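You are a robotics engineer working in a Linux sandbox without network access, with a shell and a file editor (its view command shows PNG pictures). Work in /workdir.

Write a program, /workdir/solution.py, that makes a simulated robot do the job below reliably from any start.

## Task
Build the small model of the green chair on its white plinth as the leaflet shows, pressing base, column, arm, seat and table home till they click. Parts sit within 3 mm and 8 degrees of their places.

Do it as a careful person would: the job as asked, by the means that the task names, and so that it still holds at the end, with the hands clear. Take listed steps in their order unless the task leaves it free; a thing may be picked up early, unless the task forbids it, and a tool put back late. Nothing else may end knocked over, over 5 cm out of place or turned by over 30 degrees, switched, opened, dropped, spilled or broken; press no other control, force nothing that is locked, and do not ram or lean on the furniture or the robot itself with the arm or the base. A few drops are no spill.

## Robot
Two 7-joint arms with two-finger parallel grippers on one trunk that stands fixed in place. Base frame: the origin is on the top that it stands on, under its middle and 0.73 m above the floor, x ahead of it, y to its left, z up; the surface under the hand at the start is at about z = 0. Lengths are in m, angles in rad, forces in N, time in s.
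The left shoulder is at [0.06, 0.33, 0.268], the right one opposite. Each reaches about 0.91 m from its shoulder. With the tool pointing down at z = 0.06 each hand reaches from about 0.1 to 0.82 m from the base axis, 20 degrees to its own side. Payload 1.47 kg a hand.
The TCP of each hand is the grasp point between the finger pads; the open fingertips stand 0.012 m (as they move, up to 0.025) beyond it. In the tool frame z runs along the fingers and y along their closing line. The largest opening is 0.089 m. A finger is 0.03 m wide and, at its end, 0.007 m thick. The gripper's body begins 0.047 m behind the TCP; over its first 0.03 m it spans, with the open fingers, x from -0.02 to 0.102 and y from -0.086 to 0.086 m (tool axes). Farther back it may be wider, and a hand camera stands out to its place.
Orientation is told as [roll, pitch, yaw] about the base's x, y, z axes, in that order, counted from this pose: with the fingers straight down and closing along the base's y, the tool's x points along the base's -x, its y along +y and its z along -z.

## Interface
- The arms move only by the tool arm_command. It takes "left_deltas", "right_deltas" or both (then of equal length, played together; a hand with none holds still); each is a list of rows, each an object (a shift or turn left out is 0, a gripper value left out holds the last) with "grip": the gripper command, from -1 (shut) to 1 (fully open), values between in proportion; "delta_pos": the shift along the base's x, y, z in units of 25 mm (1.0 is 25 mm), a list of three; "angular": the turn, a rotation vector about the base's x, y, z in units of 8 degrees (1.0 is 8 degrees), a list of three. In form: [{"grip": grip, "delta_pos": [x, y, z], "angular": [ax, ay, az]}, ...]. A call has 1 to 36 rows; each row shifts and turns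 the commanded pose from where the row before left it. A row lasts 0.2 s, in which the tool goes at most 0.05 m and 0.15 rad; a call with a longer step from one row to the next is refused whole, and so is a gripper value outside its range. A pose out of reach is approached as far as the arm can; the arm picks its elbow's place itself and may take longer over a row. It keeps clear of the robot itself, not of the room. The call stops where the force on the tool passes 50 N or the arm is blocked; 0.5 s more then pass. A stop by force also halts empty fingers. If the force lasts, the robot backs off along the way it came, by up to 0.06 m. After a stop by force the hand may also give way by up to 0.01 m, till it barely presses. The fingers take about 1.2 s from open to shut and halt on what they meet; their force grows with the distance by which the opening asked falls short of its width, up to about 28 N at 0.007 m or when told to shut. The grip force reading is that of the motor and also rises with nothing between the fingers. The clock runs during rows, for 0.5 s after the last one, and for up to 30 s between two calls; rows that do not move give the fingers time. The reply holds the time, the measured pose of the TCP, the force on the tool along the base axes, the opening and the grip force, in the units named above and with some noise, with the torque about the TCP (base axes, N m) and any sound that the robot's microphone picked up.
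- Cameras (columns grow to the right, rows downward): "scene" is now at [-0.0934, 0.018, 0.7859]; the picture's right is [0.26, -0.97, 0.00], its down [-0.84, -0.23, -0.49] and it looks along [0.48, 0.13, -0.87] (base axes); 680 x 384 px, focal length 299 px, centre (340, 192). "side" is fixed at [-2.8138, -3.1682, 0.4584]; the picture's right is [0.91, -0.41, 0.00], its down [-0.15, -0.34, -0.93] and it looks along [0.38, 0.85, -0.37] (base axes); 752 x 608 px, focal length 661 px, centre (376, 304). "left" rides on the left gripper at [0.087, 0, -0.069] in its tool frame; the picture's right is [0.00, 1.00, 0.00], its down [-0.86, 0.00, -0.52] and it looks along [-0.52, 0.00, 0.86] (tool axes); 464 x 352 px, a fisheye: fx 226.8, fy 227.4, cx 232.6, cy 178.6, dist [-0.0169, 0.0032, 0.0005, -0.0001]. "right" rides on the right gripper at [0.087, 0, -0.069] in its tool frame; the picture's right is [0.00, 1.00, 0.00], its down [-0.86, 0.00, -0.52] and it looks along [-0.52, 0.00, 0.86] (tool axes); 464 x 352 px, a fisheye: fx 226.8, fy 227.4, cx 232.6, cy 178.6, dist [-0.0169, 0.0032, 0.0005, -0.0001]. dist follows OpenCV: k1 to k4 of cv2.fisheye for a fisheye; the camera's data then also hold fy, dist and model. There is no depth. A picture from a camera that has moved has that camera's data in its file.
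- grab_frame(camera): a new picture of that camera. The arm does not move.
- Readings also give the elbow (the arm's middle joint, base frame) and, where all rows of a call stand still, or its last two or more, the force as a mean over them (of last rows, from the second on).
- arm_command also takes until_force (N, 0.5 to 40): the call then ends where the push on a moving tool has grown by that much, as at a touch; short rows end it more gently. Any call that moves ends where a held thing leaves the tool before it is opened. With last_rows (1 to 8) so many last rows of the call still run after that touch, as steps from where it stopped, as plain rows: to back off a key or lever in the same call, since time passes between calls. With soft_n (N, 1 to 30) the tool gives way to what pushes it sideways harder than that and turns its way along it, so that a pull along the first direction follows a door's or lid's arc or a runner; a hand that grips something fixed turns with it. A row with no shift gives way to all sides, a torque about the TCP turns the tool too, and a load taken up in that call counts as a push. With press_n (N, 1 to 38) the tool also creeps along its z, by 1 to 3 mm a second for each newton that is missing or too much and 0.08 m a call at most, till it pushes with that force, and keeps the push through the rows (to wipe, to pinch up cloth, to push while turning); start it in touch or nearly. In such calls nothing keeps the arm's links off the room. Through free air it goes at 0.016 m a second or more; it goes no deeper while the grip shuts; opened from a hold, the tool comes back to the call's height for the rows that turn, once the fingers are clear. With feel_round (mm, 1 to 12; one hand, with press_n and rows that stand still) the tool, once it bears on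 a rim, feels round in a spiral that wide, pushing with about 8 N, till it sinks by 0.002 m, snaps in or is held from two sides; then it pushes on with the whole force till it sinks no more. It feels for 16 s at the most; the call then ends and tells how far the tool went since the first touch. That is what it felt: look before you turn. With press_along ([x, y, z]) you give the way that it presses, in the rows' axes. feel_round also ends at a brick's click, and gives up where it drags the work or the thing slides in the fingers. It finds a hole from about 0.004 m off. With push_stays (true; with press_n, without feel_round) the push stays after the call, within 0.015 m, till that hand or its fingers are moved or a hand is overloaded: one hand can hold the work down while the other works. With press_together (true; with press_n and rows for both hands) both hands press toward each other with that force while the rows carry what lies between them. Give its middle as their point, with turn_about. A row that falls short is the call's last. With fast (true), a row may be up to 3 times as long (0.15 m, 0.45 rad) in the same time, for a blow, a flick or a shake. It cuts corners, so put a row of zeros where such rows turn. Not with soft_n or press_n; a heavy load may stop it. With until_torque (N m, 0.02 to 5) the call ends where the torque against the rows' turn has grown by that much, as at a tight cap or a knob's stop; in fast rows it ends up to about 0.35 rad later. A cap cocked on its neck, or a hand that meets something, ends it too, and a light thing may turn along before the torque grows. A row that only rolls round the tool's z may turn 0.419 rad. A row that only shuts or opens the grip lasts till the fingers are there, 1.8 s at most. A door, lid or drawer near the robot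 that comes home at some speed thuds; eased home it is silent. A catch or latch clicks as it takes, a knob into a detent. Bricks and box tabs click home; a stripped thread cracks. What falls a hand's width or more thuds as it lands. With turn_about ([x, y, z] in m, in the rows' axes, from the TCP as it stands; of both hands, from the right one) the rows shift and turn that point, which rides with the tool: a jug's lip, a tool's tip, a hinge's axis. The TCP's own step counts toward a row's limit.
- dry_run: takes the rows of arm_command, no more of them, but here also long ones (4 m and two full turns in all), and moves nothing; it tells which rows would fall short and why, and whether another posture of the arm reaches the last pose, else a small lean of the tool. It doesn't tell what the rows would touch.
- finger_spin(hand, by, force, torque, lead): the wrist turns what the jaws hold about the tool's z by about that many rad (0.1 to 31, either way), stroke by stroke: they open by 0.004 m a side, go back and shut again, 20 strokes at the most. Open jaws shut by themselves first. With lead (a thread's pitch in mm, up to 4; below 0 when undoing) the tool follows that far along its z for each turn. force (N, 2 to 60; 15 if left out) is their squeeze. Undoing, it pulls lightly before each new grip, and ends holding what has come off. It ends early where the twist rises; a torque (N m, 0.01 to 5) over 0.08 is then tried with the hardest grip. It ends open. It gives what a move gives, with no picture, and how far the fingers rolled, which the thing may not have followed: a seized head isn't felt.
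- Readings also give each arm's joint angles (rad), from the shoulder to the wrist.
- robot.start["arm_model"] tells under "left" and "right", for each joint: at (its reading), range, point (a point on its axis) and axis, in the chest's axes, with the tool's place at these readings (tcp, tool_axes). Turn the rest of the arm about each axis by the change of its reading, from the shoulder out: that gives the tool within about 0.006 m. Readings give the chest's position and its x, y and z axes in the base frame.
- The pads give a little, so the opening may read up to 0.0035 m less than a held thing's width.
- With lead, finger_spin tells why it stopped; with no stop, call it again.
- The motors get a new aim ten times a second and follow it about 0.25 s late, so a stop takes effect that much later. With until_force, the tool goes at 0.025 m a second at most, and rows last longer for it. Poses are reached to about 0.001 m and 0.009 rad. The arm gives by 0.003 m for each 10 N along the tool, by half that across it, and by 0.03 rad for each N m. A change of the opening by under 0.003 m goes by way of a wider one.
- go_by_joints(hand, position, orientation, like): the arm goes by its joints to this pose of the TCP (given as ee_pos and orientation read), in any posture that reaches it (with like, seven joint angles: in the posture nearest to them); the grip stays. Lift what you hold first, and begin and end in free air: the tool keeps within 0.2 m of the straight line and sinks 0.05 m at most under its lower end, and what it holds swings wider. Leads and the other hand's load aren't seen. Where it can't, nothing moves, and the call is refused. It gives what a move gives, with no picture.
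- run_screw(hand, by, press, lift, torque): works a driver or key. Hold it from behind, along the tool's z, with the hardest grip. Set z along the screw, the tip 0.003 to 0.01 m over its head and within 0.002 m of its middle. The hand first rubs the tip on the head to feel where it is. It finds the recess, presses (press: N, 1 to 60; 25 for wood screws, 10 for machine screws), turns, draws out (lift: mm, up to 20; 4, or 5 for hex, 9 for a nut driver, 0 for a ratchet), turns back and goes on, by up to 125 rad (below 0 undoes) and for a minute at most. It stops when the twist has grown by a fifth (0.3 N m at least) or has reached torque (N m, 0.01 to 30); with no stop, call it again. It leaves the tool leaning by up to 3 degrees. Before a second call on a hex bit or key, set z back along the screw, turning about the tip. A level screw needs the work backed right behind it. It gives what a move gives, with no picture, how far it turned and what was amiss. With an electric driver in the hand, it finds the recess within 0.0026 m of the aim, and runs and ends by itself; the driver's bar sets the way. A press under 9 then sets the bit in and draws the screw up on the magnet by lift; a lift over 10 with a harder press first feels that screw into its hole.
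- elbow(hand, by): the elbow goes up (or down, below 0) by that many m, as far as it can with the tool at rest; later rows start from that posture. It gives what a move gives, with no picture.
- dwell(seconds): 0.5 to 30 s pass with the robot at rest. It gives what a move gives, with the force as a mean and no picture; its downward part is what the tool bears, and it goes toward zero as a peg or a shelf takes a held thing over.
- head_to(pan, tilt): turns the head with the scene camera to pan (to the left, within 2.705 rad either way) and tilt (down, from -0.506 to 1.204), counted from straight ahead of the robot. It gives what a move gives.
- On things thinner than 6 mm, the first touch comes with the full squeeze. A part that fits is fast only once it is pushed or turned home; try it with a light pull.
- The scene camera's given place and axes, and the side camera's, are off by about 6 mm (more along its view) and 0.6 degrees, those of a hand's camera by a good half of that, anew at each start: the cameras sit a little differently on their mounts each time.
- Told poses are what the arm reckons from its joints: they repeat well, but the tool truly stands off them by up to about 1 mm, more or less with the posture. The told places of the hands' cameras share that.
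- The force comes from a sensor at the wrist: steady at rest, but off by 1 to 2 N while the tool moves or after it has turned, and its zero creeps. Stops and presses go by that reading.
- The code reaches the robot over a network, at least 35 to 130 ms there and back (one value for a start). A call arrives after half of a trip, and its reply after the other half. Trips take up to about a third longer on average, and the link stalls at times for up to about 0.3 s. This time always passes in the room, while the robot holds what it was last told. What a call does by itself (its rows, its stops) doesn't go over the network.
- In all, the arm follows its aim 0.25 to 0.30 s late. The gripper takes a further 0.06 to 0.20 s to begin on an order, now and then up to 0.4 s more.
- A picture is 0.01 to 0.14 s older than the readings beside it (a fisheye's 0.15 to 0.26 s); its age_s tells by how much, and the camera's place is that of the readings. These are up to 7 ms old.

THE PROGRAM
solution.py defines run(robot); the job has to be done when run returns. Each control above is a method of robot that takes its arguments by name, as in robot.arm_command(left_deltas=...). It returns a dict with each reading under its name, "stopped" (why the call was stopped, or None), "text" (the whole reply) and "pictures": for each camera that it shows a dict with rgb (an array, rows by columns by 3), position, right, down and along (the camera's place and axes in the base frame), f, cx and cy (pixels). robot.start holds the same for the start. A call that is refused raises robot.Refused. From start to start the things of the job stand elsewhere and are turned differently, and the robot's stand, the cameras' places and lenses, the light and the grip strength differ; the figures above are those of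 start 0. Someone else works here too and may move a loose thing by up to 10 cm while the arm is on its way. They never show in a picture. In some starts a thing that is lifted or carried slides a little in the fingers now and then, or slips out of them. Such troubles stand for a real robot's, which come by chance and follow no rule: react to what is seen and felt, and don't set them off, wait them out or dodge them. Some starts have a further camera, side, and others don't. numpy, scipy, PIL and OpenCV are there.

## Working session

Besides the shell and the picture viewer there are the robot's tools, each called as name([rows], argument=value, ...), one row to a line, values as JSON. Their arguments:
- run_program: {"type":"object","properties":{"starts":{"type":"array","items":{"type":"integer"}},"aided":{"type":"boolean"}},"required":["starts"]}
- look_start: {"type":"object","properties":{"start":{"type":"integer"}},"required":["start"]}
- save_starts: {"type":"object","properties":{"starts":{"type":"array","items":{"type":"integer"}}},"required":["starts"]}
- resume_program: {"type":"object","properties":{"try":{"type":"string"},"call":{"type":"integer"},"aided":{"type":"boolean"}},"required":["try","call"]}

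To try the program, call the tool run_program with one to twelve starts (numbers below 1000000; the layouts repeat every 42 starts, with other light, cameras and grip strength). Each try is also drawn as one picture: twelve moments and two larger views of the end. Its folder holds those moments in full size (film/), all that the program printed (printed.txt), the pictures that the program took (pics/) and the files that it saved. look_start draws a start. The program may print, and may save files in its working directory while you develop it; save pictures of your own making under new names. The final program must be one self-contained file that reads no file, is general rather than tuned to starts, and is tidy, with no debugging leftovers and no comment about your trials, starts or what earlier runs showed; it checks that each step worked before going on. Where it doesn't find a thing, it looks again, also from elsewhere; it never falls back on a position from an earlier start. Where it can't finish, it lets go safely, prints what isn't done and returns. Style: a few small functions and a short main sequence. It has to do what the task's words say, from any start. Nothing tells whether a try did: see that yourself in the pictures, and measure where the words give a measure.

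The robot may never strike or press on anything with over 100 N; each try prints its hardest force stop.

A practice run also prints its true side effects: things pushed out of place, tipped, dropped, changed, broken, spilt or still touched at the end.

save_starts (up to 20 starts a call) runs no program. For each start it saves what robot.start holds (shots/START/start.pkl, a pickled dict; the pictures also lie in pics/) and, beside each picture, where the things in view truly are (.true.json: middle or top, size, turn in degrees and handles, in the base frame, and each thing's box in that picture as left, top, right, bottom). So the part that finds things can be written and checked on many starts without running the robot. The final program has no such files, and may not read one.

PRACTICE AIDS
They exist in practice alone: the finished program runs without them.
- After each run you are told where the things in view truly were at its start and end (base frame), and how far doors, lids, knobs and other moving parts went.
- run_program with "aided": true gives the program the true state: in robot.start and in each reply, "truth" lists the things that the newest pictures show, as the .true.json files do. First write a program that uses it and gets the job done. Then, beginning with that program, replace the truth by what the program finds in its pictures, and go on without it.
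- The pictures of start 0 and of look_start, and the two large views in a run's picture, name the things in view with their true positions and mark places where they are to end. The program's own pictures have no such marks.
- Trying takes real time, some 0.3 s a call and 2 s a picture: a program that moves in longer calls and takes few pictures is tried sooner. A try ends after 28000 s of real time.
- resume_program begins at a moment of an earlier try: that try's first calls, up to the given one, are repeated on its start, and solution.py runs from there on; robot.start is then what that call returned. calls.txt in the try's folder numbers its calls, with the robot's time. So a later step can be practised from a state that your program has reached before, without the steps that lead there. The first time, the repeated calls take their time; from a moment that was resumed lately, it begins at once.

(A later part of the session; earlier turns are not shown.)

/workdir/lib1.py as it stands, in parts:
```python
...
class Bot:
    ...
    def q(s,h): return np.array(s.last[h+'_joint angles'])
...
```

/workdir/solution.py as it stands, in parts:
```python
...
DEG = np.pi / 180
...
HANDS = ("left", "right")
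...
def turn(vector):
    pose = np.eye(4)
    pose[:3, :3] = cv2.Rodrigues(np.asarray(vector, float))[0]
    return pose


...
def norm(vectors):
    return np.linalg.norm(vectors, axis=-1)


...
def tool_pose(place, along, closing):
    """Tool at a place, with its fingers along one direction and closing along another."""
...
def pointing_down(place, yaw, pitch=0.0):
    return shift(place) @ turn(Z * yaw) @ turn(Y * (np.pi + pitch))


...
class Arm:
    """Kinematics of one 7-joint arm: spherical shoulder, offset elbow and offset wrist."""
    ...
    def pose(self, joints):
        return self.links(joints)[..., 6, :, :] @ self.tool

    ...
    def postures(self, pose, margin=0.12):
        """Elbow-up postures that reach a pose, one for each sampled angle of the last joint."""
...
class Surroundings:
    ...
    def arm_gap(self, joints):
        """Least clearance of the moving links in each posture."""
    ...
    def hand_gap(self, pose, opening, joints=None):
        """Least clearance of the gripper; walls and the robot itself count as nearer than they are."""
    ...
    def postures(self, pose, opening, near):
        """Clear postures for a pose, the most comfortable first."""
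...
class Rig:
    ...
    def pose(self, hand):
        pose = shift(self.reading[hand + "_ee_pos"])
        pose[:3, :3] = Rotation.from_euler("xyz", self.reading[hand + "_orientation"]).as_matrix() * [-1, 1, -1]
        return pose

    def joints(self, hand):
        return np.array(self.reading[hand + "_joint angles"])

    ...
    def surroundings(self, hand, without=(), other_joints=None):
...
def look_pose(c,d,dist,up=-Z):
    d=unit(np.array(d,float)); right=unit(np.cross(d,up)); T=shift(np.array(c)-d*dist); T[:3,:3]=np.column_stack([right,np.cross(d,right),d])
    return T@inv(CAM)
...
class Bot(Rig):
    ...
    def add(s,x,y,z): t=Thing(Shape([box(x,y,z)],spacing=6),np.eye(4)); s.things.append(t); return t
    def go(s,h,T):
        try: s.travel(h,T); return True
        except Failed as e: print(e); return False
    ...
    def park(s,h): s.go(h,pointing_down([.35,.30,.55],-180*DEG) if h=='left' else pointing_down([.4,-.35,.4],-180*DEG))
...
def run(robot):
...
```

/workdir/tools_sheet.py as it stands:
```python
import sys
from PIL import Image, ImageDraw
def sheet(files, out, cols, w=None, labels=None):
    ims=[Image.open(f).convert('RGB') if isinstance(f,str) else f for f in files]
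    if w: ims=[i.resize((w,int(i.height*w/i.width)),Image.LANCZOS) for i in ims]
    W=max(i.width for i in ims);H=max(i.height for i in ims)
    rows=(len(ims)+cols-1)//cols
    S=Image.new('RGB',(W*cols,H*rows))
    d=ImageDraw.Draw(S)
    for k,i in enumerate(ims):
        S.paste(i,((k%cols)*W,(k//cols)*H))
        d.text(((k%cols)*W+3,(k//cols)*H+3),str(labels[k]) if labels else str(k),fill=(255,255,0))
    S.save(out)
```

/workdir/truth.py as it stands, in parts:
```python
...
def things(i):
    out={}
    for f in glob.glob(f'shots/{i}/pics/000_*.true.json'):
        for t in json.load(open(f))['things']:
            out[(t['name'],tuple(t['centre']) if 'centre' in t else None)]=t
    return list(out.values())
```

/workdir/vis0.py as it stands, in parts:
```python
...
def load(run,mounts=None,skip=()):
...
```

```bash
cd /workdir; cat src/a_geom.py src/b_shape.py src/d_arm.py
```

```text
import functools
import itertools

import cv2
import numpy as np
from scipy import ndimage
from scipy.optimize import least_squares
from scipy.spatial import ConvexHull, cKDTree
from scipy.spatial.transform import Rotation

MM = 1e-3
DEG = np.pi / 180
X, Y, Z = np.eye(3)
HANDS = ("left", "right")
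OTHER = {"left": "right", "right": "left"}


class Failed(Exception):
    """A step did not work out."""


# ---------------------------------------------------------------- poses (4 x 4 matrices)

def shift(*xyz):
    pose = np.eye(4)
    pose[:3, 3] = np.ravel(xyz)
    return pose


def turn(vector):
    pose = np.eye(4)
    pose[:3, :3] = cv2.Rodrigues(np.asarray(vector, float))[0]
    return pose


def inv(pose):
    return np.linalg.inv(pose)


def apply(pose, points):
    return points @ np.swapaxes(pose[..., :3, :3], -1, -2) + pose[..., None, :3, 3]


def norm(vectors):
    return np.linalg.norm(vectors, axis=-1)


def unit(vectors):
    return vectors / (norm(vectors)[..., None] + 1e-12)


def dot(a, b):
    return (a * b).sum(-1)


def rotvec(pose):
    return Rotation.from_matrix(pose[..., :3, :3]).as_rotvec()


def tool_pose(place, along, closing):
    """Tool at a place, with its fingers along one direction and closing along another."""
    pose = shift(place)
    z = unit(np.asarray(along, float))
    y = unit(closing - z * dot(z, np.asarray(closing, float)))
    pose[:3, :3] = np.column_stack([np.cross(y, z), y, z])
    return pose


def pointing_down(place, yaw, pitch=0.0):
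    return shift(place) @ turn(Z * yaw) @ turn(Y * (np.pi + pitch))


# ---------------------------------------------------------------- shapes

def box(x, y, z):
    return np.array(list(itertools.product(x, y, z)), float)


def lathe(profile, at=(0, 0), sides=16):
    """Solid of revolution about a vertical axis, from (radius, height) pairs."""
    angles = np.arange(sides) * 2 * np.pi / sides
    return np.array([(at[0] + r * np.cos(a), at[1] + r * np.sin(a), z) for r, z in profile for a in angles])


def rod(start, end, radius):
    frame = tool_pose(start, np.subtract(end, start), np.array([0.3, 0.9, 0.1]))
    return apply(frame, lathe([(radius, 0), (radius, norm(np.subtract(end, start)))], sides=12))


def thinned(points, spacing):
    return points[np.unique(np.round(points / spacing).astype(np.int64) @ [1, 1 << 20, 1 << 40], True)[1]]


def surface_points(hull, spacing):
    points = []
    for corners in hull.points[hull.simplices]:
        n = int(np.ceil(norm(corners - np.roll(corners, 1, 0)).max() / spacing * 1.4))
        u, v = np.triu_indices(n + 1)
        points.append(np.column_stack([u, v - u, n - v]) / n @ corners)
    return np.concatenate(points)


def edge_points(hull, spacing):
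    """Rows of (point, edge direction, normal of one face, normal of the other face)."""
    rows = []
    for face, neighbours in enumerate(hull.neighbors):
        for other in neighbours[neighbours > face]:
            n1, n2 = hull.equations[[face, other], :3]
            a, b = hull.points[list(set(hull.simplices[face]) & set(hull.simplices[other]))]
            n = max(1, round(norm(b - a) / spacing)) if n1 @ n2 < 0.99999 else 0
            rows += [(a + (b - a) * (k + 0.5) / n, b - a, n1, n2) for k in range(n)]
    return np.array(rows)


class Shape:
    """A rigid body of convex pieces (corner lists in mm). `plain` pieces lack the body's colour."""

    def __init__(self, pieces, plain=(), spacing=2.5):
        self.hulls = [ConvexHull(np.asarray(piece) * MM) for piece in [*pieces, *plain]]
        self.coloured, self.spacing = len(pieces), spacing * MM
        self.corners = np.concatenate([hull.points for hull in self.hulls])
        self.middle = (self.corners.min(0) + self.corners.max(0)) / 2
        self.radius = norm(self.corners - self.middle).max()
        planes = [np.unique(hull.equations.round(6), axis=0) for hull in self.hulls]
        self.planes, self.starts = np.concatenate(planes), np.cumsum([0] + [len(p) for p in planes[:-1]])

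    def points(self):
        faces = [surface_points(hull, self.spacing) for hull in self.hulls]
        return thinned(np.concatenate([self.corners] + faces), self.spacing)

    def edges(self):
        return np.concatenate([edge_points(hull, self.spacing) for hull in self.hulls[:self.coloured]])

    def distance(self, points):
        """Lower bound of the distance of each point; negative inside."""
        heights = self.planes[:, :3] @ points.T + self.planes[:, 3:]
        return np.maximum.reduceat(heights, self.starts).min(0)

    def depth(self, eye, rays):
        """Distance along each ray to its first hit; infinite for a miss."""
        slope = self.planes[:, :3] @ rays.T + 1e-12
        cross = -(self.planes[:, :3] @ eye + self.planes[:, 3])[:, None] / slope
        enter = np.maximum.reduceat(np.where(slope < 0, cross, -np.inf), self.starts)
        leave = np.minimum.reduceat(np.where(slope > 0, cross, np.inf), self.starts)
        return np.where((enter < leave) & (enter > 0), enter, np.inf).min(0)

    def outline(self, eye, pixel):
        """Points of the outline seen from an eye, and the outward direction at each."""
        point, edge, n1, n2 = self.edges.transpose(1, 0, 2)
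        rim = dot(point - eye, n1) * dot(point - eye, n2) < 0
        point, out = point[rim], unit(np.cross(edge[rim], point[rim] - eye))
        out *= np.sign(dot(out, (n1 + n2)[rim]))[:, None]
        for step in (0.4, 2.5):
            free = np.isinf(self.depth(eye, unit(point - eye) + out * pixel * step))
            point, out = point[free], out[free]
        return point, out


def fingertip(opening):
    """How far the fingertips stand beyond the TCP."""
    return np.interp(opening, [0, 0.03, 0.06, 0.089], [0.0245, 0.0245, 0.0205, 0.012])


@functools.cache
def gripper_shape(opening_mm):
    half, tip = opening_mm / 2, fingertip(opening_mm * MM) / MM
    knuckle = np.interp(opening_mm, [0, 30, 89], [-36, -44, -62])
    finger = [box((-16, 16), (half, half + 7), (tip - 12, tip)),
              box((-16, 16), (half, half + 13), (tip - 42, tip - 11)),
              np.r_[box((-13, 13), (half, half + 13), (tip - 42, -60)),
                    box((-9, 9), [min(half + 50, 87)], (knuckle, knuckle - 15))]]
    body = [box((-33, 33), (-51, 51), (-110, -45)), lathe([(44, -160), (48, -100)], sides=8),
            box((-62, -30), (-20, 20), (-124, -78)),
            [(x, y, z) for x, z in [(71, -77), (88, -64), (101, -64), (112, -85), (92, -100), (35, -128), (35, -108)]
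             for y in (-18, 18)]]
    return Shape(finger + [piece * [1, -1, 1] for piece in finger] + body, spacing=8)


def gripper(opening):
    return gripper_shape(round(opening / MM))


# ---------------------------------------------------------------- arm kinematics

# Spheres (x, y, z, radius in mm from the shoulder) round each link of the left arm at zero joint angles.
LINK_SPHERES = [
    [(0, 0, -280, 64), (0, 0, -210, 50), (0, 0, -160, 50), (0, 0, -110, 50), (0, 0, -55, 52), (0, 0, 0, 62)],
    [(0, -50, 0, 52), (0, -85, 0, 52), (0, -90, 55, 48), (0, -80, 110, 52), (0, -40, 115, 52), (0, 0, 125, 58),
     (0, 0, 175, 48)],
    [(0, 0, 220, 50), (20, 0, 260, 52), (52, 0, 293, 54), (52, 40, 293, 46)],
    [(52, 82, 293, 48), (15, 85, 335, 44), (-22, 80, 375, 48), (-25, 40, 380, 46), (-25, 0, 385, 52),
     (-25, 0, 440, 45)],
    [(-25, 0, 490, 44), (-25, 0, 535, 44), (-25, 30, 585, 40), (-25, 42, 635, 44)],
    [(-25, -10, 635, 43), (-25, -50, 635, 45), (-65, -35, 635, 45), (-101, 0, 630, 52), (-101, 0, 680, 43),
     (-101, 0, 720, 43)]]
MAST = np.array([(-0.11, 0, z, 0.075) for z in np.arange(0, 0.85, 0.07)])
LEVERS = np.array([0.5, 0.5, 0.4, 0.5, 0.3, 0.3, 0.12])
ARM_GAP, TRAVEL_GAP = 0.018, 0.015
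RANDOM = np.random.default_rng(0)


class Arm:
    """Kinematics of one 7-joint arm: spherical shoulder, offset elbow and offset wrist."""

    def __init__(self, model, chest):
        self.axes = unit(np.array(model["axis"]))
        self.points = np.array(model["point"]) + chest
        self.tool = shift(model["tcp"] + chest)
        self.tool[:3, :3] = np.array(model["tool_axes"]).T
        self.limits = np.array(model["range"])
        links = self.links(-np.array(model["at"]))
        self.points = np.array([apply(link, p[None])[0] for link, p in zip(links, self.points)])
        self.axes = np.round([link[:3, :3] @ axis for link, axis in zip(links, self.axes)])
        self.tool = links[6] @ self.tool
        self.tool[:3, :3] = np.round(self.tool[:3, :3])
        self.link = np.repeat(range(6), [len(spheres) for spheres in LINK_SPHERES])
        self.body = np.concatenate(LINK_SPHERES) * MM * [1, np.sign(self.points[0, 1]), 1, 1]
        self.body[:, :3] += self.points[0]

    def links(self, joints):
        """Displacement of each link from the zero posture, shape (..., 7, 4, 4)."""
        joints = np.asarray(joints)
        links = np.zeros(joints.shape + (4, 4))
        turns = Rotation.from_rotvec((joints[..., None] * self.axes).reshape(-1, 3)).as_matrix()
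        links[..., :3, :3] = turns.reshape(joints.shape + (3, 3))
        links[..., :3, 3] = self.points - (links[..., :3, :3] @ self.points[..., None])[..., 0]
        links[..., 3, 3] = 1
        for k in range(1, 7):
            links[..., k, :, :] = links[..., k - 1, :, :] @ links[..., k, :, :]
        return links

    def pose(self, joints):
        return self.links(joints)[..., 6, :, :] @ self.tool

    def spheres(self, joints):
        centres = apply(self.links(joints)[..., self.link, :, :], self.body[:, None, :3])[..., 0, :]
        return np.concatenate([centres, self.body[:, 3:] + 0 * centres[..., :1]], -1)

    def postures(self, pose, margin=0.12):
        """Elbow-up postures that reach a pose, one for each sampled angle of the last joint."""
        shoulder, elbow, wrist, flange = self.points[[0, 3, 5, 6]]
        upper, lower = elbow - shoulder, wrist - elbow
        sign = self.axes.sum(1)
        q7 = np.linspace(*self.limits[6], 141)
        last = pose @ inv(self.tool)
        r6 = last[:3, :3] @ Rotation.from_rotvec(-q7[:, None] * self.axes[6]).as_matrix()
        reach = apply(last, flange[None]) + r6 @ (wrist - flange) - shoulder
        bend = (dot(reach, reach) - upper @ upper - lower @ lower) / (2 * norm(upper) * norm(lower))
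        q4 = np.arccos(np.clip(bend, -1, 1)) + np.arctan2(upper[0], upper[2]) - np.arctan2(lower[0], lower[2])
        r4 = Rotation.from_rotvec(q4[:, None] * Y).as_matrix()
        line, aim = unit(upper + r4 @ lower), unit(reach)
        across, axis6 = np.cross(line, Y), r6[:, :, 1]
        side = axis6 - aim * dot(aim, axis6)[:, None]
        cos = -dot(r4[:, :, 2], line) * dot(aim, axis6) / (dot(r4[:, :, 2], across) * norm(side) + 1e-12)
        up = np.cross(aim, unit(side))
        swivel = cos[:, None] * unit(side) + (np.sqrt(np.clip(1 - cos ** 2, 0, 1)) * np.sign(up[:, 2]))[:, None] * up
        swivel = unit(swivel)
        r3 = np.stack([aim, np.cross(swivel, aim), swivel], 2) @ np.stack([line, 0 * line + Y, across], 1)
        rest = np.swapaxes(r3 @ r4, 1, 2) @ r6
        q5, q6 = np.arctan2(-rest[:, 0, 1], rest[:, 1, 1]), np.arctan2(-rest[:, 2, 0], rest[:, 2, 2])
        found = []
        for s in (1, -1):
            q1, q3 = np.arctan2(s * r3[:, 1, 2], s * r3[:, 0, 2]), np.arctan2(s * r3[:, 2, 1], -s * r3[:, 2, 0])
            q2 = s * np.arccos(np.clip(r3[:, 2, 2], -1, 1))
            joints = np.column_stack([q1, q2, q3, q4, q5, q6, q7 * sign[6]]) * sign
            inside = ((joints > self.limits[:, 0] + margin) & (joints < self.limits[:, 1] - margin)).all(1)
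            found.append(joints[inside & (abs(bend) < 1) & (abs(cos) < 1) & (abs(q3) < 1.9)])
        return np.concatenate(found)


# ---------------------------------------------------------------- keeping clear

class Surroundings:
    """What one arm has to keep clear of: walls (planes), things (points) and robot parts (spheres)."""

    def __init__(self, arm, walls, points, spheres):
        self.arm, self.walls, self.spheres = arm, walls, spheres
        self.tree = cKDTree(np.r_[points, [[0, 0, -9]]], balanced_tree=False)

    def wall_gap(self, points):
        return (points @ self.walls[:, :3].T + self.walls[:, 3]).min(-1)

    def sphere_gap(self, points):
        return (norm(points[..., None, :] - self.spheres[:, :3]) - self.spheres[:, 3]).min(-1)

    def arm_gap(self, joints):
        """Least clearance of the moving links in each posture."""
        spheres = self.arm.spheres(joints)
        centres, radii = spheres[..., self.arm.link > 0, :3], spheres[..., self.arm.link > 0, 3]
        gap = np.minimum(self.wall_gap(centres), self.tree.query(centres, distance_upper_bound=0.1)[0])
        gap = (np.minimum(np.minimum(gap, centres[..., 2]), self.sphere_gap(centres) - 0.01) - radii).min(-1)
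        wrist, base = spheres[..., self.arm.link > 4, None, :], spheres[..., None, self.arm.link < 2, :]
        own = norm(wrist[..., :3] - base[..., :3]) - wrist[..., 3] - base[..., 3]
        return np.minimum(gap, own.min((-1, -2)))

    def hand_gap(self, pose, opening, joints=None):
        """Least clearance of the gripper; walls and the robot itself count as nearer than they are."""
        shape, local = gripper(opening), inv(pose)
        corners = apply(pose, shape.corners)
        spheres = self.spheres
        if joints is not None:
            spheres = np.r_[spheres, self.arm.spheres(joints)[self.arm.link < 5]]
        gap = min(self.wall_gap(corners).min() - 0.005, corners[:, 2].min(),
                  (shape.distance(apply(local, spheres[:, :3])) - spheres[:, 3]).min() - 0.015)
        near = self.tree.data[self.tree.data[:, 2] > corners[:, 2].min() - 0.03]
        near = near[((near > corners.min(0) - 0.03) & (near < corners.max(0) + 0.03)).all(1)]
        return min(gap, shape.distance(apply(local, near)).min()) if len(near) and gap > 0 else gap

    def load_gap(self, points):
        gap = np.minimum(self.tree.query(points, distance_upper_bound=0.04)[0], points[:, 2])
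        return min(gap.min(), self.wall_gap(points).min(), self.sphere_gap(points).min())

    def postures(self, pose, opening, near):
        """Clear postures for a pose, the most comfortable first."""
        joints = self.arm.postures(pose)
        if len(joints):
            gap, links = self.arm_gap(joints), self.arm.links(joints)
            to_limit = np.minimum(joints - self.arm.limits[:, 0], self.arm.limits[:, 1] - joints)
            cost = (2 * links[:, 2, 2, 1] ** 2 + 0.1 * joints[:, 2] ** 2 + 0.1 * joints[:, 4] ** 2
                    + 0.05 * norm(joints - near) ** 2 + 600 * np.maximum(0.06 - gap, 0) ** 2
                    + 3 * (np.maximum(0.4 - to_limit, 0) ** 2).sum(1))
            order = [k for k in np.argsort(cost) if gap[k] > ARM_GAP]
            yield from (joints[k] for k in order[:24:3] if self.hand_gap(pose, opening, joints[k]) > 0)

    def slack(self, joints, opening, load):
        """Clearances of arm, hand and load, each as a share of what travelling needs."""
        pose = self.arm.pose(joints)
        gaps = [self.arm_gap(joints) / ARM_GAP, self.hand_gap(pose, opening, joints) / TRAVEL_GAP,
                self.load_gap(apply(pose, load)) / TRAVEL_GAP if len(load) else 1]
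        return np.minimum(gaps, 1)

    def routes(self, start, goal, opening, load):
        """Lists of postures that lead from start to goal through free air, the simplest first."""
        needed = {tuple(q): self.slack(q, opening, load) - 0.1 for q in (start, goal)}

        @functools.cache
        def free(a, b):
            need = np.minimum(needed.get(a, 0.9), needed.get(b, 0.9))
            steps = np.linspace(a, b, int(norm(np.subtract(a, b) * LEVERS) / 0.012) + 3)
            return ((self.arm_gap(steps) / ARM_GAP >= np.ravel(need)[0]).all() and
                    all((self.slack(q, opening, load) >= need).all() for q in RANDOM.permutation(steps)))

        for attempt in range(120):
            route = [start] + self.detour(start, goal, opening, attempt) + [goal]
            if all(free(tuple(a), tuple(b)) for a, b in zip(route, route[1:])):
                yield route[1:]

    def detour(self, start, goal, opening, attempt):
        """Postures in between: none at first, then raised ends, then ever more varied ones."""
        if attempt == 0:
            return []
        if attempt > 8 and attempt % 2:
            return [np.clip(start + (goal - start) * RANDOM.uniform(0, 1, 7) + RANDOM.normal(0, 0.25, 7),
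                            *(self.arm.limits + [0.15, -0.15]).T)]
        poses, vias = self.arm.pose(np.array([start, goal])), []
        top = poses[:, 2, 3].max() + (0.04 * (attempt - 1) if attempt < 6 else RANDOM.uniform(0, 0.2))
        for joints, pose in zip((start, goal), poses):
            step = Z * (top - pose[2, 3]) + (attempt >= 6) * RANDOM.normal(0, 0.05, 3) * (X + Y)
            if norm(step) > 0.01:
                vias += itertools.islice(self.postures(shift(step) @ pose, opening, joints), 1)
        return vias
```

```bash
cd /workdir; cat src/g_robot.py lib2.py exp.py; cat vis0.py truth.py
```

```text
# ---------------------------------------------------------------- the robot

class Rig:
    """The robot, with its newest readings and with what it knows of the room."""

    def __init__(self, robot):
        self.robot, self.reading = robot, robot.start
        chest = np.array(robot.start["chest position"])
        self.arms = {hand: Arm(robot.start["arm_model"][hand], chest) for hand in HANDS}
        self.aim = {hand: self.pose(hand) for hand in HANDS}
        self.mounts = {hand: np.eye(4) for hand in HANDS}
        self.loads = {}
        self.things = []
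        self.walls = np.array([[0.0, 0, 1, 0]])
        self.sounds = ""

    def call(self, control, **arguments):
        self.reading = getattr(self.robot, control)(**arguments)
        for hand, (thing, grasp) in self.loads.items():
            thing.pose = self.pose(hand) @ inv(grasp)
        return self.reading["stopped"]

    def pose(self, hand):
        pose = shift(self.reading[hand + "_ee_pos"])
        pose[:3, :3] = Rotation.from_euler("xyz", self.reading[hand + "_orientation"]).as_matrix() * [-1, 1, -1]
        return pose

    def joints(self, hand):
        return np.array(self.reading[hand + "_joint angles"])

    def opening(self, hand):
        return self.reading[hand + "_grip_width"]

    def force(self, hand):
        return np.array(self.reading[hand + "_contact_force"])

    def surroundings(self, hand, without=(), other_joints=None):
        other = OTHER[hand]
        joints = self.joints(other) if other_joints is None else other_joints
        without = [*without, self.loads.get(hand, [None])[0]]
        points = [thing.points() for thing in self.things if thing not in without]
        points.append(apply(self.arms[other].pose(joints), gripper(self.opening(other)).points))
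        base = self.arms[hand].body[self.arms[hand].link == 0]
        spheres = np.r_[MAST, self.arms[other].spheres(joints)]
        return Surroundings(self.arms[hand], self.walls, np.concatenate(points), spheres)

    def load_points(self, hand):
        if hand not in self.loads:
            return np.zeros((0, 3))
        thing, grasp = self.loads[hand]
        return apply(inv(grasp), thinned(thing.shape.points, 8 * MM))

    def travel(self, hand, pose):
        """Go to a pose through free air, by the joints."""
        room, opening = self.surroundings(hand), self.opening(hand)
        for goal in itertools.islice(room.postures(pose, opening, self.joints(hand)), 3):
            for _ in range(3):
                route = next(room.routes(self.joints(hand), goal, opening, self.load_points(hand)), None)
                if route is None:
                    break
                if all(self.swing(hand, joints) for joints in route):
                    return
                room.spheres[:, 3] += 0.01
        raise Failed(f"the {hand} arm finds no free way")

    def swing(self, hand, goal):
        """One straight stretch in joint space, halved where the tool would bow out too far."""
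        path = self.arms[hand].pose(np.linspace(self.joints(hand), goal, 9))
        places = path[:, :3, 3]
        bow = norm(places - np.linspace(places[0], places[-1], 9)).max()
        if bow > 0.12 or places[:, 2].min() < places[[0, -1], 2].min() - 0.03:
            return self.swing(hand, (self.joints(hand) + goal) / 2) and self.swing(hand, goal)
        orientation = Rotation.from_matrix(path[-1, :3, :3] * [-1, 1, -1]).as_euler("xyz")
        try:
            stopped = self.call("go_by_joints", hand=hand, position=places[-1].tolist(),
                                orientation=orientation.tolist(), like=goal.tolist())
        except self.robot.Refused as refusal:
            log("refused", hand, refusal, self.joints(hand), goal)
            return False
        if stopped: log("SWING STOPPED", hand, stopped, self.joints(hand))
        self.aim[hand] = self.pose(hand) if stopped else path[-1]
        return not stopped

    def slide(self, hand, pose, step=0.015, **limits):
        """Go to a pose in a straight line; tells whether something stopped the hand."""
        way, swing = (pose - self.aim[hand])[:3, 3], rotvec(pose @ inv(self.aim[hand]))
        count = int(np.clip(np.ceil(max(norm(way) / step, norm(swing) / 0.1)), 1, 36))
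        row = {"delta_pos": (way / count / 0.025).tolist(), "angular": (swing / count / (8 * DEG)).tolist()}
        stopped = self.call("arm_command", **{hand + "_deltas": [row] * count}, **limits)
        self.aim[hand] = self.pose(hand) if stopped else pose
        return stopped

    def nudge(self, hand, way, step=0.015, **limits):
        return self.slide(hand, shift(way) @ self.aim[hand], step, **limits)

    def grip(self, hand, opening):
        self.call("arm_command", **{hand + "_deltas": [{"grip": float(np.clip(opening / WIDE * 2 - 1, -1, 1))}]})
        return self.opening(hand)

    def picture(self, hand):
        self.call("dwell", seconds=0.5)
        return self.view(hand, self.robot.grab_frame(camera=hand)["pictures"][hand])


import pickle, time
WIDE=.089
def log(*a): print(*[np.round(x,3).tolist() if isinstance(x,np.ndarray) else x for x in a])
class Thing:
    def __init__(s,shape,pose): s.shape=shape; s.pose=pose
    def points(s): return apply(s.pose,s.shape.points)
CAM=shift(0.0866,0,-0.069); CAM[:3,:3]=np.array([[0,1,0],[-0.8557,0,-0.5175],[-0.5175,0,0.8557]]).T
def look_pose(c,d,dist,up=-Z):
    d=unit(np.array(d,float)); right=unit(np.cross(d,up)); T=shift(np.array(c)-d*dist); T[:3,:3]=np.column_stack([right,np.cross(d,right),d])
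    return T@inv(CAM)
PIN=np.array([.410,.104,0])
class Bot(Rig):
    def __init__(s,robot):
        if 'arm_model' not in robot.start: robot.start['arm_model']=pickle.load(open('/workdir/shots/0/start.pkl','rb'))['arm_model']
        Rig.__init__(s,robot); s.shots=[]
        s.walls=np.array([[0,-1,0,.485],[-1,0,0,.75]])
        s.things=[Thing(Shape([[(x,y,z) for x,z in((535,0),(670,266),(735,0)) for y in(-106,314)]],spacing=10),np.eye(4))]
    def add(s,x,y,z): t=Thing(Shape([box(x,y,z)],spacing=6),np.eye(4)); s.things.append(t); return t
    def go(s,h,T):
        try: s.travel(h,T); return True
        except Failed as e: print(e); return False
    def show(s,h,tag=''):
        L=s.reading; extra={k:v for k,v in L.items() if not k.startswith(('stopped','left','right','chest','head')) and k not in('pictures','truth','text','stopped','clock','arm_model')}
        print(tag,np.round(np.array(L[h+'_ee_pos'])*1e3,1),'F',L[h+'_contact_force'],'T',L[h+'_torque'],'w',L[h+'_grip_width'],extra or '','STOP' if L['stopped'] else '')
    def truth(s,*names,h='scene'):
        r=s.robot.grab_frame(camera=h)
        print([(t['name'][6:],t['centre'],t['yaw'],t['tilt'],t['foot_top_z']) for t in r['truth'] if t['name'][6:] in names])
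    def pic(s,h,tag=''):
        s.call('dwell',seconds=.5); r=s.robot.grab_frame(camera=h)
        s.shots.append(dict(hand=h,tag=tag,pic=r['pictures'][h],truth=r.get('truth'),read={k:v for k,v in s.reading.items() if k not in('pictures','truth')}))
        pickle.dump(s.shots,open('shots.pkl','wb'))
    def park(s,h): s.go(h,pointing_down([.35,.30,.55],-180*DEG) if h=='left' else pointing_down([.4,-.35,.4],-180*DEG))
    def exhibit(s,h,tag,poses,c,dist=.14,els=(15,)):
        o=OTHER[h]; sg=-1 if o=='left' else 1
        s.go(h,poses[0]); s.grip(o,WIDE)
        for el in els:
            if not s.go(o,look_pose(c,[0,sg*np.cos(el*DEG),np.sin(el*DEG)],dist)): continue
            for k,T in enumerate(poses):
                if k==0 or s.go(h,T): s.pic(o,f'{tag} {el}')
            poses=poses[::-1]
        s.pic(h,tag+' own'); s.park(o)
    def steps(s,h,n,d=.0015,fmax=25):
        f0=s.force(h)
        for k in range(n):
            st=s.nudge(h,[0,0,-d]); s.show(h)
            if st or norm(s.force(h)-f0)>fmax: break
def run(robot):
    b=Bot(robot); h='right'
    b.add((370,520),(300,420),(0,137))
    b.go(h,pointing_down([.419,.104,.125],-180*DEG))
    b.nudge(h,[0,0,-.02],until_force=4); b.show(h)
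    b.steps(h,16)
    b.truth('star base','castor')
    b.grip(h,.04); b.nudge(h,[0,0,.08]); b.truth('star base')
    b.add((330,500),(20,190),(0,76))
    b.grip(h,.089); b.park('left')
    for az in (60,90):
        if b.go(h,look_pose([.34,.443,.07],[np.cos(az*DEG),np.sin(az*DEG),-.45],.16)): b.pic(h,'column close')
import numpy as np, cv2, pickle
from scipy.spatial.transform import Rotation as Rot
from scipy.optimize import least_squares
from PIL import Image
from tools_sheet import sheet
def rv(v): return Rot.from_rotvec(v).as_matrix()
class Cam:
    def __init__(s,pic,mount=np.zeros(6)):
        s.rgb=pic['rgb']; s.p0=np.array(pic['position']); 
        R=np.array([pic['right'],pic['down'],pic['along']]).T
        u,_,v=np.linalg.svd(R); s.R0=u@v
        s.f=np.array([pic['f'],pic['fy']]); s.c=np.array([pic['cx'],pic['cy']]); s.k=np.array(pic['dist'])
        s.set(mount)
    def set(s,m):
        s.p=s.p0+s.R0@m[:3]; s.R=s.R0@rv(m[3:6])
    def proj(s,P):
        q=(np.asarray(P)-s.p)@s.R
        r=np.hypot(q[...,0],q[...,1])+1e-12; t=np.arctan2(r,q[...,2]); t2=t*t
        d=t*(1+t2*(s.k[0]+t2*(s.k[1]+t2*(s.k[2]+t2*s.k[3]))))
        return q[...,:2]*(d/r)[...,None]*s.f+s.c
    def local(s,uv,df=0,dc=0):
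        q=(np.asarray(uv,float)-s.c-dc)/(s.f+df); d=np.linalg.norm(q,axis=-1)+1e-12; t=d.copy()
        for _ in range(5):
            t2=t*t; t=d/(1+t2*(s.k[0]+t2*(s.k[1]+t2*(s.k[2]+t2*s.k[3]))))
        return np.concatenate([q*(np.sin(t)/d)[...,None],np.cos(t)[...,None]],-1)
    def ray(s,uv): return s.local(uv)@s.R.T
def own_mask():
    m=np.zeros((352,464),np.uint8); cv2.circle(m,(232,178),228,255,-1)
    cv2.fillPoly(m,[np.array([(118,215),(160,215),(165,275),(140,325),(325,325),(303,275),(305,215),(348,215),(430,320),(430,352),(35,352),(35,320)])],0)
    return m
def feats(c):
    g=cv2.cvtColor(c.rgb,cv2.COLOR_RGB2GRAY)
    k,d=cv2.SIFT_create(contrastThreshold=0.02,enable_precise_upscale=True).detectAndCompute(g,own_mask())
    c.uv=np.array([x.pt for x in k]); c.sz=np.array([x.size for x in k]); d=np.sqrt(d/d.sum(1,keepdims=True)); c.d=d
def matches(cams):
    M=[]
    for i,a in enumerate(cams):
        for j,b in enumerate(cams[:i]):
            t=a.p-b.p
            if np.linalg.norm(t)<0.02: continue
            S=a.d@b.d.T
            o=np.argsort(-S,1)[:,:2]; ar=np.arange(len(S))
            d1=np.sqrt(np.maximum(2-2*S[ar,o[:,0]],0)); d2=np.sqrt(2-2*S[ar,o[:,1]])
            ok=(d1<0.75*d2)&(S.argmax(0)[o[:,0]]==ar)
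            for u in ar[ok]: M.append((i,j,*a.uv[u],*b.uv[o[u,0]],max(a.sz[u],b.sz[o[u,0]])))
    return np.array(M)
def epi(m,cams,M):
    i=M[:,0].astype(int); j=M[:,1].astype(int)
    R0=np.array([c.R0 for c in cams]); p=np.array([c.p0 for c in cams])+R0@m[:3]; R=R0@rv(m[3:6])
    ex=(m[6],m[7:9]) if len(m)>6 else ()
    a=np.einsum('nij,nj->ni',R[i],cams[0].local(M[:,2:4],*ex)); b=np.einsum('nij,nj->ni',R[j],cams[0].local(M[:,4:6],*ex))
    t=p[i]-p[j]; ta=np.cross(t,a); tb=np.cross(t,b)
    return 227*(ta*b).sum(1)/np.sqrt((ta**2).sum(1)+(tb**2).sum(1))
def calib(cams,n=6):
    M=matches(cams); m=np.zeros(n)
    for sc in (3,1,0.3):
        r=least_squares(epi,m,args=(cams,M),loss='cauchy',f_scale=sc,x_scale=([1e-3]*3+[5e-3]*3+[1]*3)[:n]); m=r.x
    e=epi(m,cams,M); ok=abs(e)<1
    sd=np.sqrt(np.diag(np.linalg.inv(r.jac.T@r.jac)))*0.3
    print(len(M),ok.sum(),'med',np.median(abs(e[ok])).round(3),(m[:3]*1e3).round(2),np.degrees(m[3:6]).round(3),m[6:].round(2),'sd',(sd[:3]*1e3).round(2),np.degrees(sd[3:6]).round(3))
    return m
OWN=own_mask()
def plane(c,o,ex,ey,nx,ny,res):
    u,v=np.meshgrid((np.arange(nx)-(nx-1)/2)*res,(np.arange(ny)-(ny-1)/2)*res)
    P=np.array(o)+u[...,None]*np.array(ex)+v[...,None]*np.array(ey)
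    uv=c.proj(P).astype(np.float32)
    return cv2.remap(c.rgb,uv[...,0],uv[...,1],cv2.INTER_CUBIC),cv2.remap(OWN,uv[...,0],uv[...,1],cv2.INTER_NEAREST)>0,P
def mosaic(cams,o,ex,ey,nx,ny,res):
    A=0;W=1e-9
    n=np.cross(ex,ey)
    for c in cams:
        im,m,P=plane(c,o,ex,ey,nx,ny,res)
        d=P-c.p; r=np.linalg.norm(d,axis=-1); w=m*(abs(d@n)/r)**4/r**5
        A=A+im*w[...,None]; W=W+w
    return (A/W[...,None]).astype(np.uint8)
def grid(im,res,step,o=(0,0),sx=1,sy=1,gain=True,alpha=.3):
    im=np.ascontiguousarray(im)
    if gain:
        lo,hi=np.percentile(im,[0.2,99.8]); im=(np.clip((im-lo)/(hi-lo),0,1)**(gain if gain is not True else 1)*255).astype(np.uint8)
    ov=im.copy(); ny,nx=im.shape[:2]
    for ax,n,s in((0,nx,sx),(1,ny,sy)):
        for k in range(int(np.ceil((o[ax]-n*res/2)/step)),int(np.floor((o[ax]+n*res/2)/step))+1):
            x=int(round((n-1)/2+s*(k*step-o[ax])/res))
            cv2.line(ov,(x,0) if ax==0 else (0,x),(x,ny) if ax==0 else (nx,x),(0,255,255),1)
            for I in (im,ov): cv2.putText(I,'%d'%round(k*step*1e3),(x+1,10) if ax==0 else (0,x-1),0,.35,(255,255,0),1)
    return Image.fromarray(cv2.addWeighted(im,1-alpha,ov,alpha,0))
def load(run,mounts=None,skip=()):
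    import os
    S=pickle.load(open(f'runs/{run}/shots.pkl','rb')); C=[Cam(s['pic']) for s in S]
    for c,s in zip(C,S): c.s=s; c.hand=s['hand']; c.tag=s['tag']
    f=f'tmp/{run}_mount.pkl'
    if mounts is None:
        if os.path.exists(f): mounts=pickle.load(open(f,'rb'))
        else:
            for c in C: feats(c)
            mounts={h:calib([c for i,c in enumerate(C) if c.hand==h and i not in skip]) for h in set(c.hand for c in C)}
            pickle.dump(mounts,open(f,'wb'))
    for c in C: c.set(mounts[c.hand])
    return C
def facing(c,o,nx,ny,res,step=.005,z0=0,gain=.6):
    d=np.array(o)-c.p; ex=np.cross(d,[0,0,1]); ex/=np.linalg.norm(ex)
    return grid(plane(c,o,ex,[0,0,-1],nx,ny,res)[0],res,step,(0,o[2]-z0),1,-1,gain=gain,alpha=.22)
def tr(c,name): return [t for t in c.s['truth'] if t['name']=='model '+name]
M0=pickle.load(open('/workdir/tmp/006_start0_mount.pkl','rb'))
import json,glob
def things(i):
    out={}
    for f in glob.glob(f'shots/{i}/pics/000_*.true.json'):
        for t in json.load(open(f))['things']:
            out[(t['name'],tuple(t['centre']) if 'centre' in t else None)]=t
    return list(out.values())
```

```bash
cd /workdir; ls runs; ls runs/012_start0 runs/012_start0/film; tail -5 runs/012_start0/calls.txt; cat tools_sheet.py; ls tmp | head -100
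```

```text
002_start1
005_start0
006_start0
007_start0
008_start0
009_start0
010_start0
011_start0
012_start0
runs/012_start0:
calls.txt
film
film.png
pics
printed.txt
solution.py

runs/012_start0/film:
00_152s.png
01_152s.png
02_161s.png
03_161s.png
04_169s.png
05_169s.png
06_170s.png
07_170s.png
08_173s.png
09_173s.png
10_177s.png
11_177s.png
140 171.6 s arm_command
141 173.4 s arm_command
142 173.5 s grab_frame
143 175.1 s arm_command
144 176.7 s go_by_joints
import sys
from PIL import Image, ImageDraw
def sheet(files, out, cols, w=None, labels=None):
    ims=[Image.open(f).convert('RGB') if isinstance(f,str) else f for f in files]
    if w: ims=[i.resize((w,int(i.height*w/i.width)),Image.LANCZOS) for i in ims]
    W=max(i.width for i in ims);H=max(i.height for i in ims)
    rows=(len(ims)+cols-1)//cols
    S=Image.new('RGB',(W*cols,H*rows))
    d=ImageDraw.Draw(S)
    for k,i in enumerate(ims):
        S.paste(i,((k%cols)*W,(k//cols)*H))
        d.text(((k%cols)*W+3,(k//cols)*H+3),str(labels[k]) if labels else str(k),fill=(255,255,0))
    S.save(out)
006_start0_mount.pkl
a.png
k.py
s.png
s0.png
s1.png
s2.png
s3.png
s4.png
sph.py
```

View /workdir/start0/pics/000_scene.png

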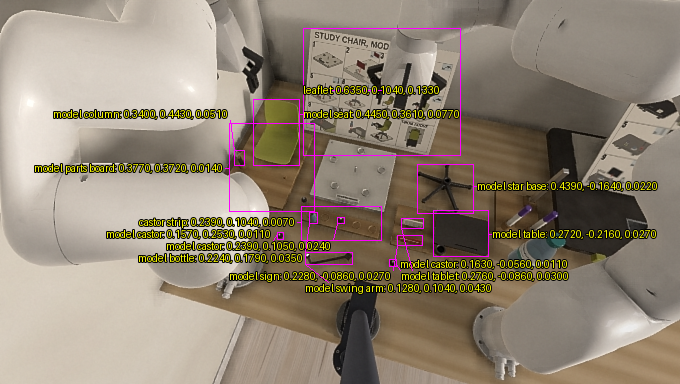

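```bash
cd /workdir; cat > tmp/k.py <<'E'
import sys; sys.path.insert(0,'.')
from vis0 import *
C=load('006_start0')
print([(i,c.hand[0],c.tag) for i,c in enumerate(C)])
E
python tmp/k.py; python -c "
from truth import *
for t in things(0): print(t['name'],t.get('centre'),t.get('size'),t.get('yaw'),t.get('tilt'))
"
```

```text
[(0, 'r', 'plinth'), (1, 'r', 'plinth'), (2, 'r', 'plinth'), (3, 'r', 'plinth'), (4, 'r', 'plinth'), (5, 'r', 'plinth'), (6, 'r', 'plinth'), (7, 'r', 'plinth'), (8, 'r', 'plinth'), (9, 'r', 'plinth'), (10, 'r', 'plinth'), (11, 'r', 'plinth'), (12, 'r', 'slot'), (13, 'r', 'slot'), (14, 'r', 'slot'), (15, 'r', 'slot'), (16, 'r', 'star'), (17, 'r', 'star'), (18, 'r', 'star'), (19, 'r', 'star'), (20, 'r', 'star'), (21, 'r', 'table'), (22, 'r', 'table'), (23, 'r', 'table'), (24, 'r', 'table'), (25, 'r', 'table'), (26, 'r', 'table'), (27, 'r', 'sign'), (28, 'r', 'sign'), (29, 'r', 'sign'), (30, 'r', 'sign'), (31, 'r', 'sign'), (32, 'r', 'arm'), (33, 'r', 'arm'), (34, 'r', 'arm'), (35, 'r', 'arm'), (36, 'r', 'bottle'), (37, 'r', 'bottle'), (38, 'r', 'bottle'), (39, 'r', 'bottle'), (40, 'l', 'seat'), (41, 'l', 'seat'), (42, 'l', 'seat'), (43, 'l', 'seat'), (44, 'l', 'seat'), (45, 'l', 'seat'), (46, 'l', 'plinth'), (47, 'l', 'plinth'), (48, 'l', 'plinth'), (49, 'l', 'plinth')]
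model castor [0.177, 0.325, 0.011] [0.016, 0.016, 0.022] -102.0 0
model castor [0.279, 0.225, 0.011] [0.016, 0.016, 0.022] 33.0 0
model castor [0.163, -0.056, 0.011] [0.016, 0.016, 0.022] -21.0 0
model castor [0.239, 0.105, 0.024] [0.016, 0.016, 0.022] 111.0 4
model castor [0.157, 0.253, 0.011] [0.016, 0.016, 0.022] -165.0 0
model tablet [0.276, -0.086, 0.03] [0.053, 0.004, 0.035] -90.0 0
model bottle [0.224, 0.179, 0.035] [0.018, 0.018, 0.045] -9.0 0
model sign [0.228, -0.086, 0.027] [0.06, 0.004, 0.03] -90.0 0
model star base [0.439, -0.164, 0.022] [0.164, 0.157, 0.044] -93.0 0
model column [0.34, 0.443, 0.051] [0.014, 0.014, 0.079] -91.0 0
model swing arm [0.128, 0.104, 0.043] [0.074, 0.094, 0.089] -117.0 2
model seat [0.445, 0.361, 0.077] [0.118, 0.151, 0.119] -91.0 0
model table [0.272, -0.216, 0.027] [0.137, 0.127, 0.016] -90.0 0
leaflet [0.635, 0.104, 0.133] [0.42, 0.193, 0.265] -90.0 0
model parts board [0.377, 0.372, 0.014] [0.2, 0.285, 0.028] -91.0 0
castor strip [0.239, 0.104, 0.007] [0.22, 0.044, 0.014] -90.0 0
```

```bash
cd /workdir; cat > tmp/k.py <<'E'
import sys; sys.path.insert(0,'.')
from vis0 import *
C=load('006_start0')
idx=[40,41,42,43,44,45,32,33,34,35,0,46]
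sheet([Image.fromarray(C[i].rgb) for i in idx],'tmp/s.png',3,labels=idx)
E
python tmp/k.py
```

```text
(no output)
```

View /workdir/tmp/s.png

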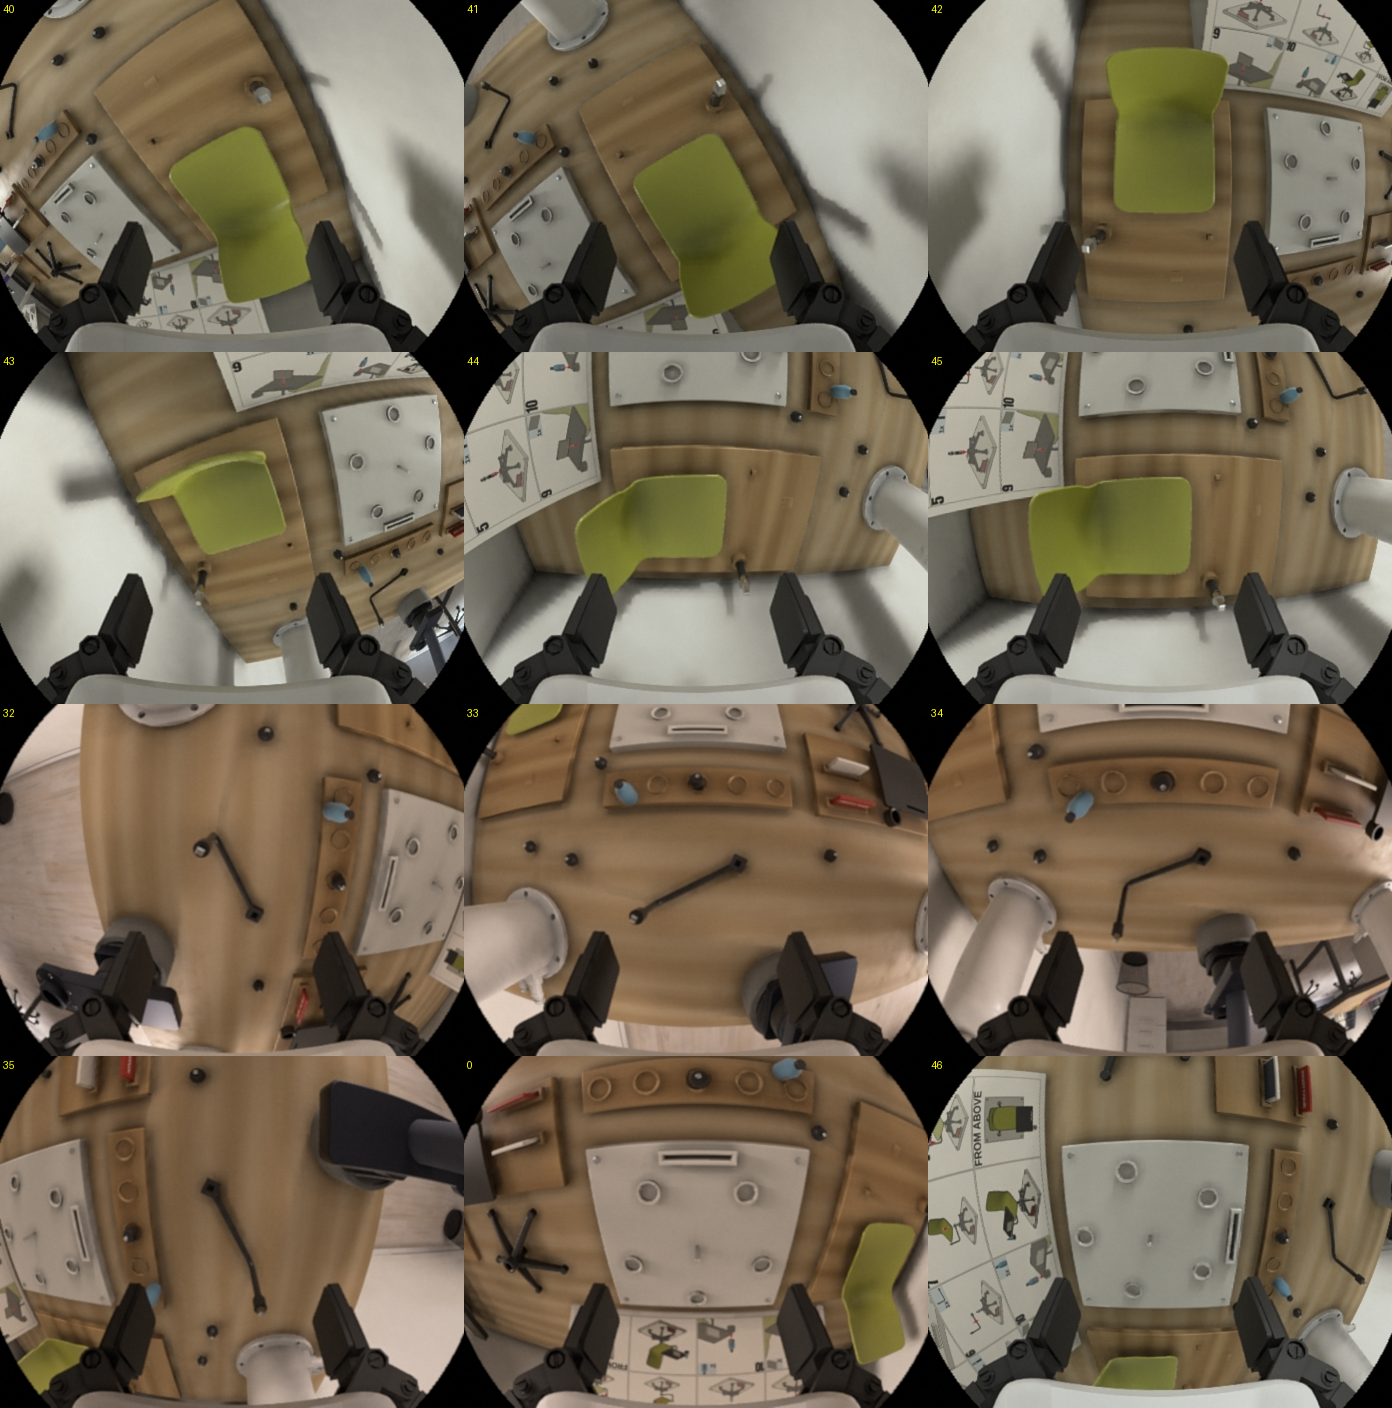

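```bash
cd /workdir; cat > fake.py <<'E'
import pickle, numpy as np, importlib, sys
from scipy.spatial.transform import Rotation
class Fake:
    class Refused(Exception): pass
    def __init__(s,S,start=0,joints=None):
        s.S=S; s.start=pickle.load(open(f'/workdir/shots/{start}/start.pkl','rb'))
        ch=np.array(s.start['chest position'])
        s.arms={h:S.Arm(s.start['arm_model'][h],ch) for h in S.HANDS}
        s.q={h:np.array(s.start[h+'_joint angles']) for h in S.HANDS}; s.w={h:.0889 for h in S.HANDS}
        if joints: s.q.update({h:np.array(q) for h,q in joints.items()}); s.start.update(s.read())
    def read(s):
        r={'stopped':None,'text':'','truth':[],'clock':0}
        for h in s.q:
            T=s.arms[h].pose(s.q[h]); r[h+'_ee_pos']=T[:3,3].tolist(); r[h+'_orientation']=Rotation.from_matrix(T[:3,:3]*[-1,1,-1]).as_euler('xyz').tolist()
            r[h+'_joint angles']=s.q[h].tolist(); r[h+'_grip_width']=s.w[h]; r[h+'_contact_force']=[0,0,0]; r[h+'_torque']=[0,0,0]; r[h+'_grasp_force']=0
        return r
    def go_by_joints(s,hand,position,orientation,like): s.q[hand]=np.array(like); return s.read()
    def dwell(s,seconds): return s.read()
    def grab_frame(s,camera): return {'pictures':{camera:s.start['pictures'].get(camera)},'truth':[]}
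    def arm_command(s,**k):
        S=s.S
        for h in s.q:
            for row in k.get(h+'_deltas',[]):
                if 'grip' in row: s.w[h]=max((row['grip']+1)/2*.089,.008)
                if 'delta_pos' in row:
                    T=s.arms[h].pose(s.q[h]); p=T[:3,3]+np.array(row['delta_pos'])*.025; T=S.turn(np.array(row.get('angular',[0,0,0]))*8*S.DEG)@T; T[:3,3]=p
                    Q=s.arms[h].postures(T,0.0)
                    if not len(Q): print('FAKE unreachable'); continue
                    s.q[h]=Q[np.argmin(S.norm(Q-s.q[h]))]
        return s.read()
if __name__=='__main__':
    import solution as S, os
    os.chdir('tmp'); J=eval(sys.argv[1]) if len(sys.argv)>1 else None
    S.run(Fake(S,0,J))
E
cat > tmp/k.py <<'E'
import sys; sys.path.insert(0,'.')
from solution import *; import solution as S
from fake import Fake
b=Bot(Fake(S)); b.add((370,520),(300,420),(0,137)); b.add((330,500),(20,190),(0,76))
b.park('left'); b.go('right',pointing_down([.419,.104,.17],-180*DEG))
for h in HANDS:
  if h=='left': b.park('right')
  room=b.surroundings(h)
  for az in (60,90):
    T=look_pose([.34,.443,.07],[np.cos(az*DEG),np.sin(az*DEG),-.45],.16)
    Q=b.arms[h].postures(T); print(h,az,T[:3,3],len(Q), len(Q) and room.arm_gap(Q).max(), room.hand_gap(T,.089))
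  for lean in (15,30,45,60):
    for s in (1,-1):
      T=tool_pose([.34,.443,.085],[0,np.sin(lean*DEG),-np.cos(lean*DEG)],X*s)
      Q=b.arms[h].postures(T); print(h,lean,s,T[:3,0].round(1),len(Q), len(Q) and room.arm_gap(Q).max().round(3), round(room.hand_gap(T,.025),3))
E
python tmp/k.py
```

```text
left 60 [0.32227843 0.41230535 0.12805283] 63 0.0710186230180849 -0.004670400677106508
left 90 [0.34       0.40755687 0.12805283] 138 0.12043692593833193 -0.0055000000000548915
left 15 1 [-0.   1.   0.3] 136 0.041 -0.049
left 15 -1 [ 0.  -1.  -0.3] 146 0.041 -0.003
left 30 1 [-0.   0.9  0.5] 144 0.051 -0.018
left 30 -1 [ 0.  -0.9 -0.5] 146 0.051 -0.021
left 45 1 [-0.   0.7  0.7] 149 0.027 -0.021
left 45 -1 [ 0.  -0.7 -0.7] 145 0.027 -0.021
left 60 1 [-0.   0.5  0.9] 146 -0.001 -0.021
left 60 -1 [ 0.  -0.5 -0.9] 139 -0.001 -0.021
right 60 [0.32227843 0.41230535 0.12805283] 20 0.039163227470023085 -0.004670400677106508
right 90 [0.34       0.40755687 0.12805283] 20 0.08123803299437925 -0.0055000000000548915
right 15 1 [-0.   1.   0.3] 0 0 -0.049
right 15 -1 [ 0.  -1.  -0.3] 0 0 -0.003
right 30 1 [-0.   0.9  0.5] 17 0.051 -0.018
right 30 -1 [ 0.  -0.9 -0.5] 14 0.051 -0.021
right 45 1 [-0.   0.7  0.7] 31 0.027 -0.021
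right 45 -1 [ 0.  -0.7 -0.7] 24 0.027 -0.021
right 60 1 [-0.   0.5  0.9] 48 -0.001 -0.021
right 60 -1 [ 0.  -0.5 -0.9] 40 -0.001 -0.021
```

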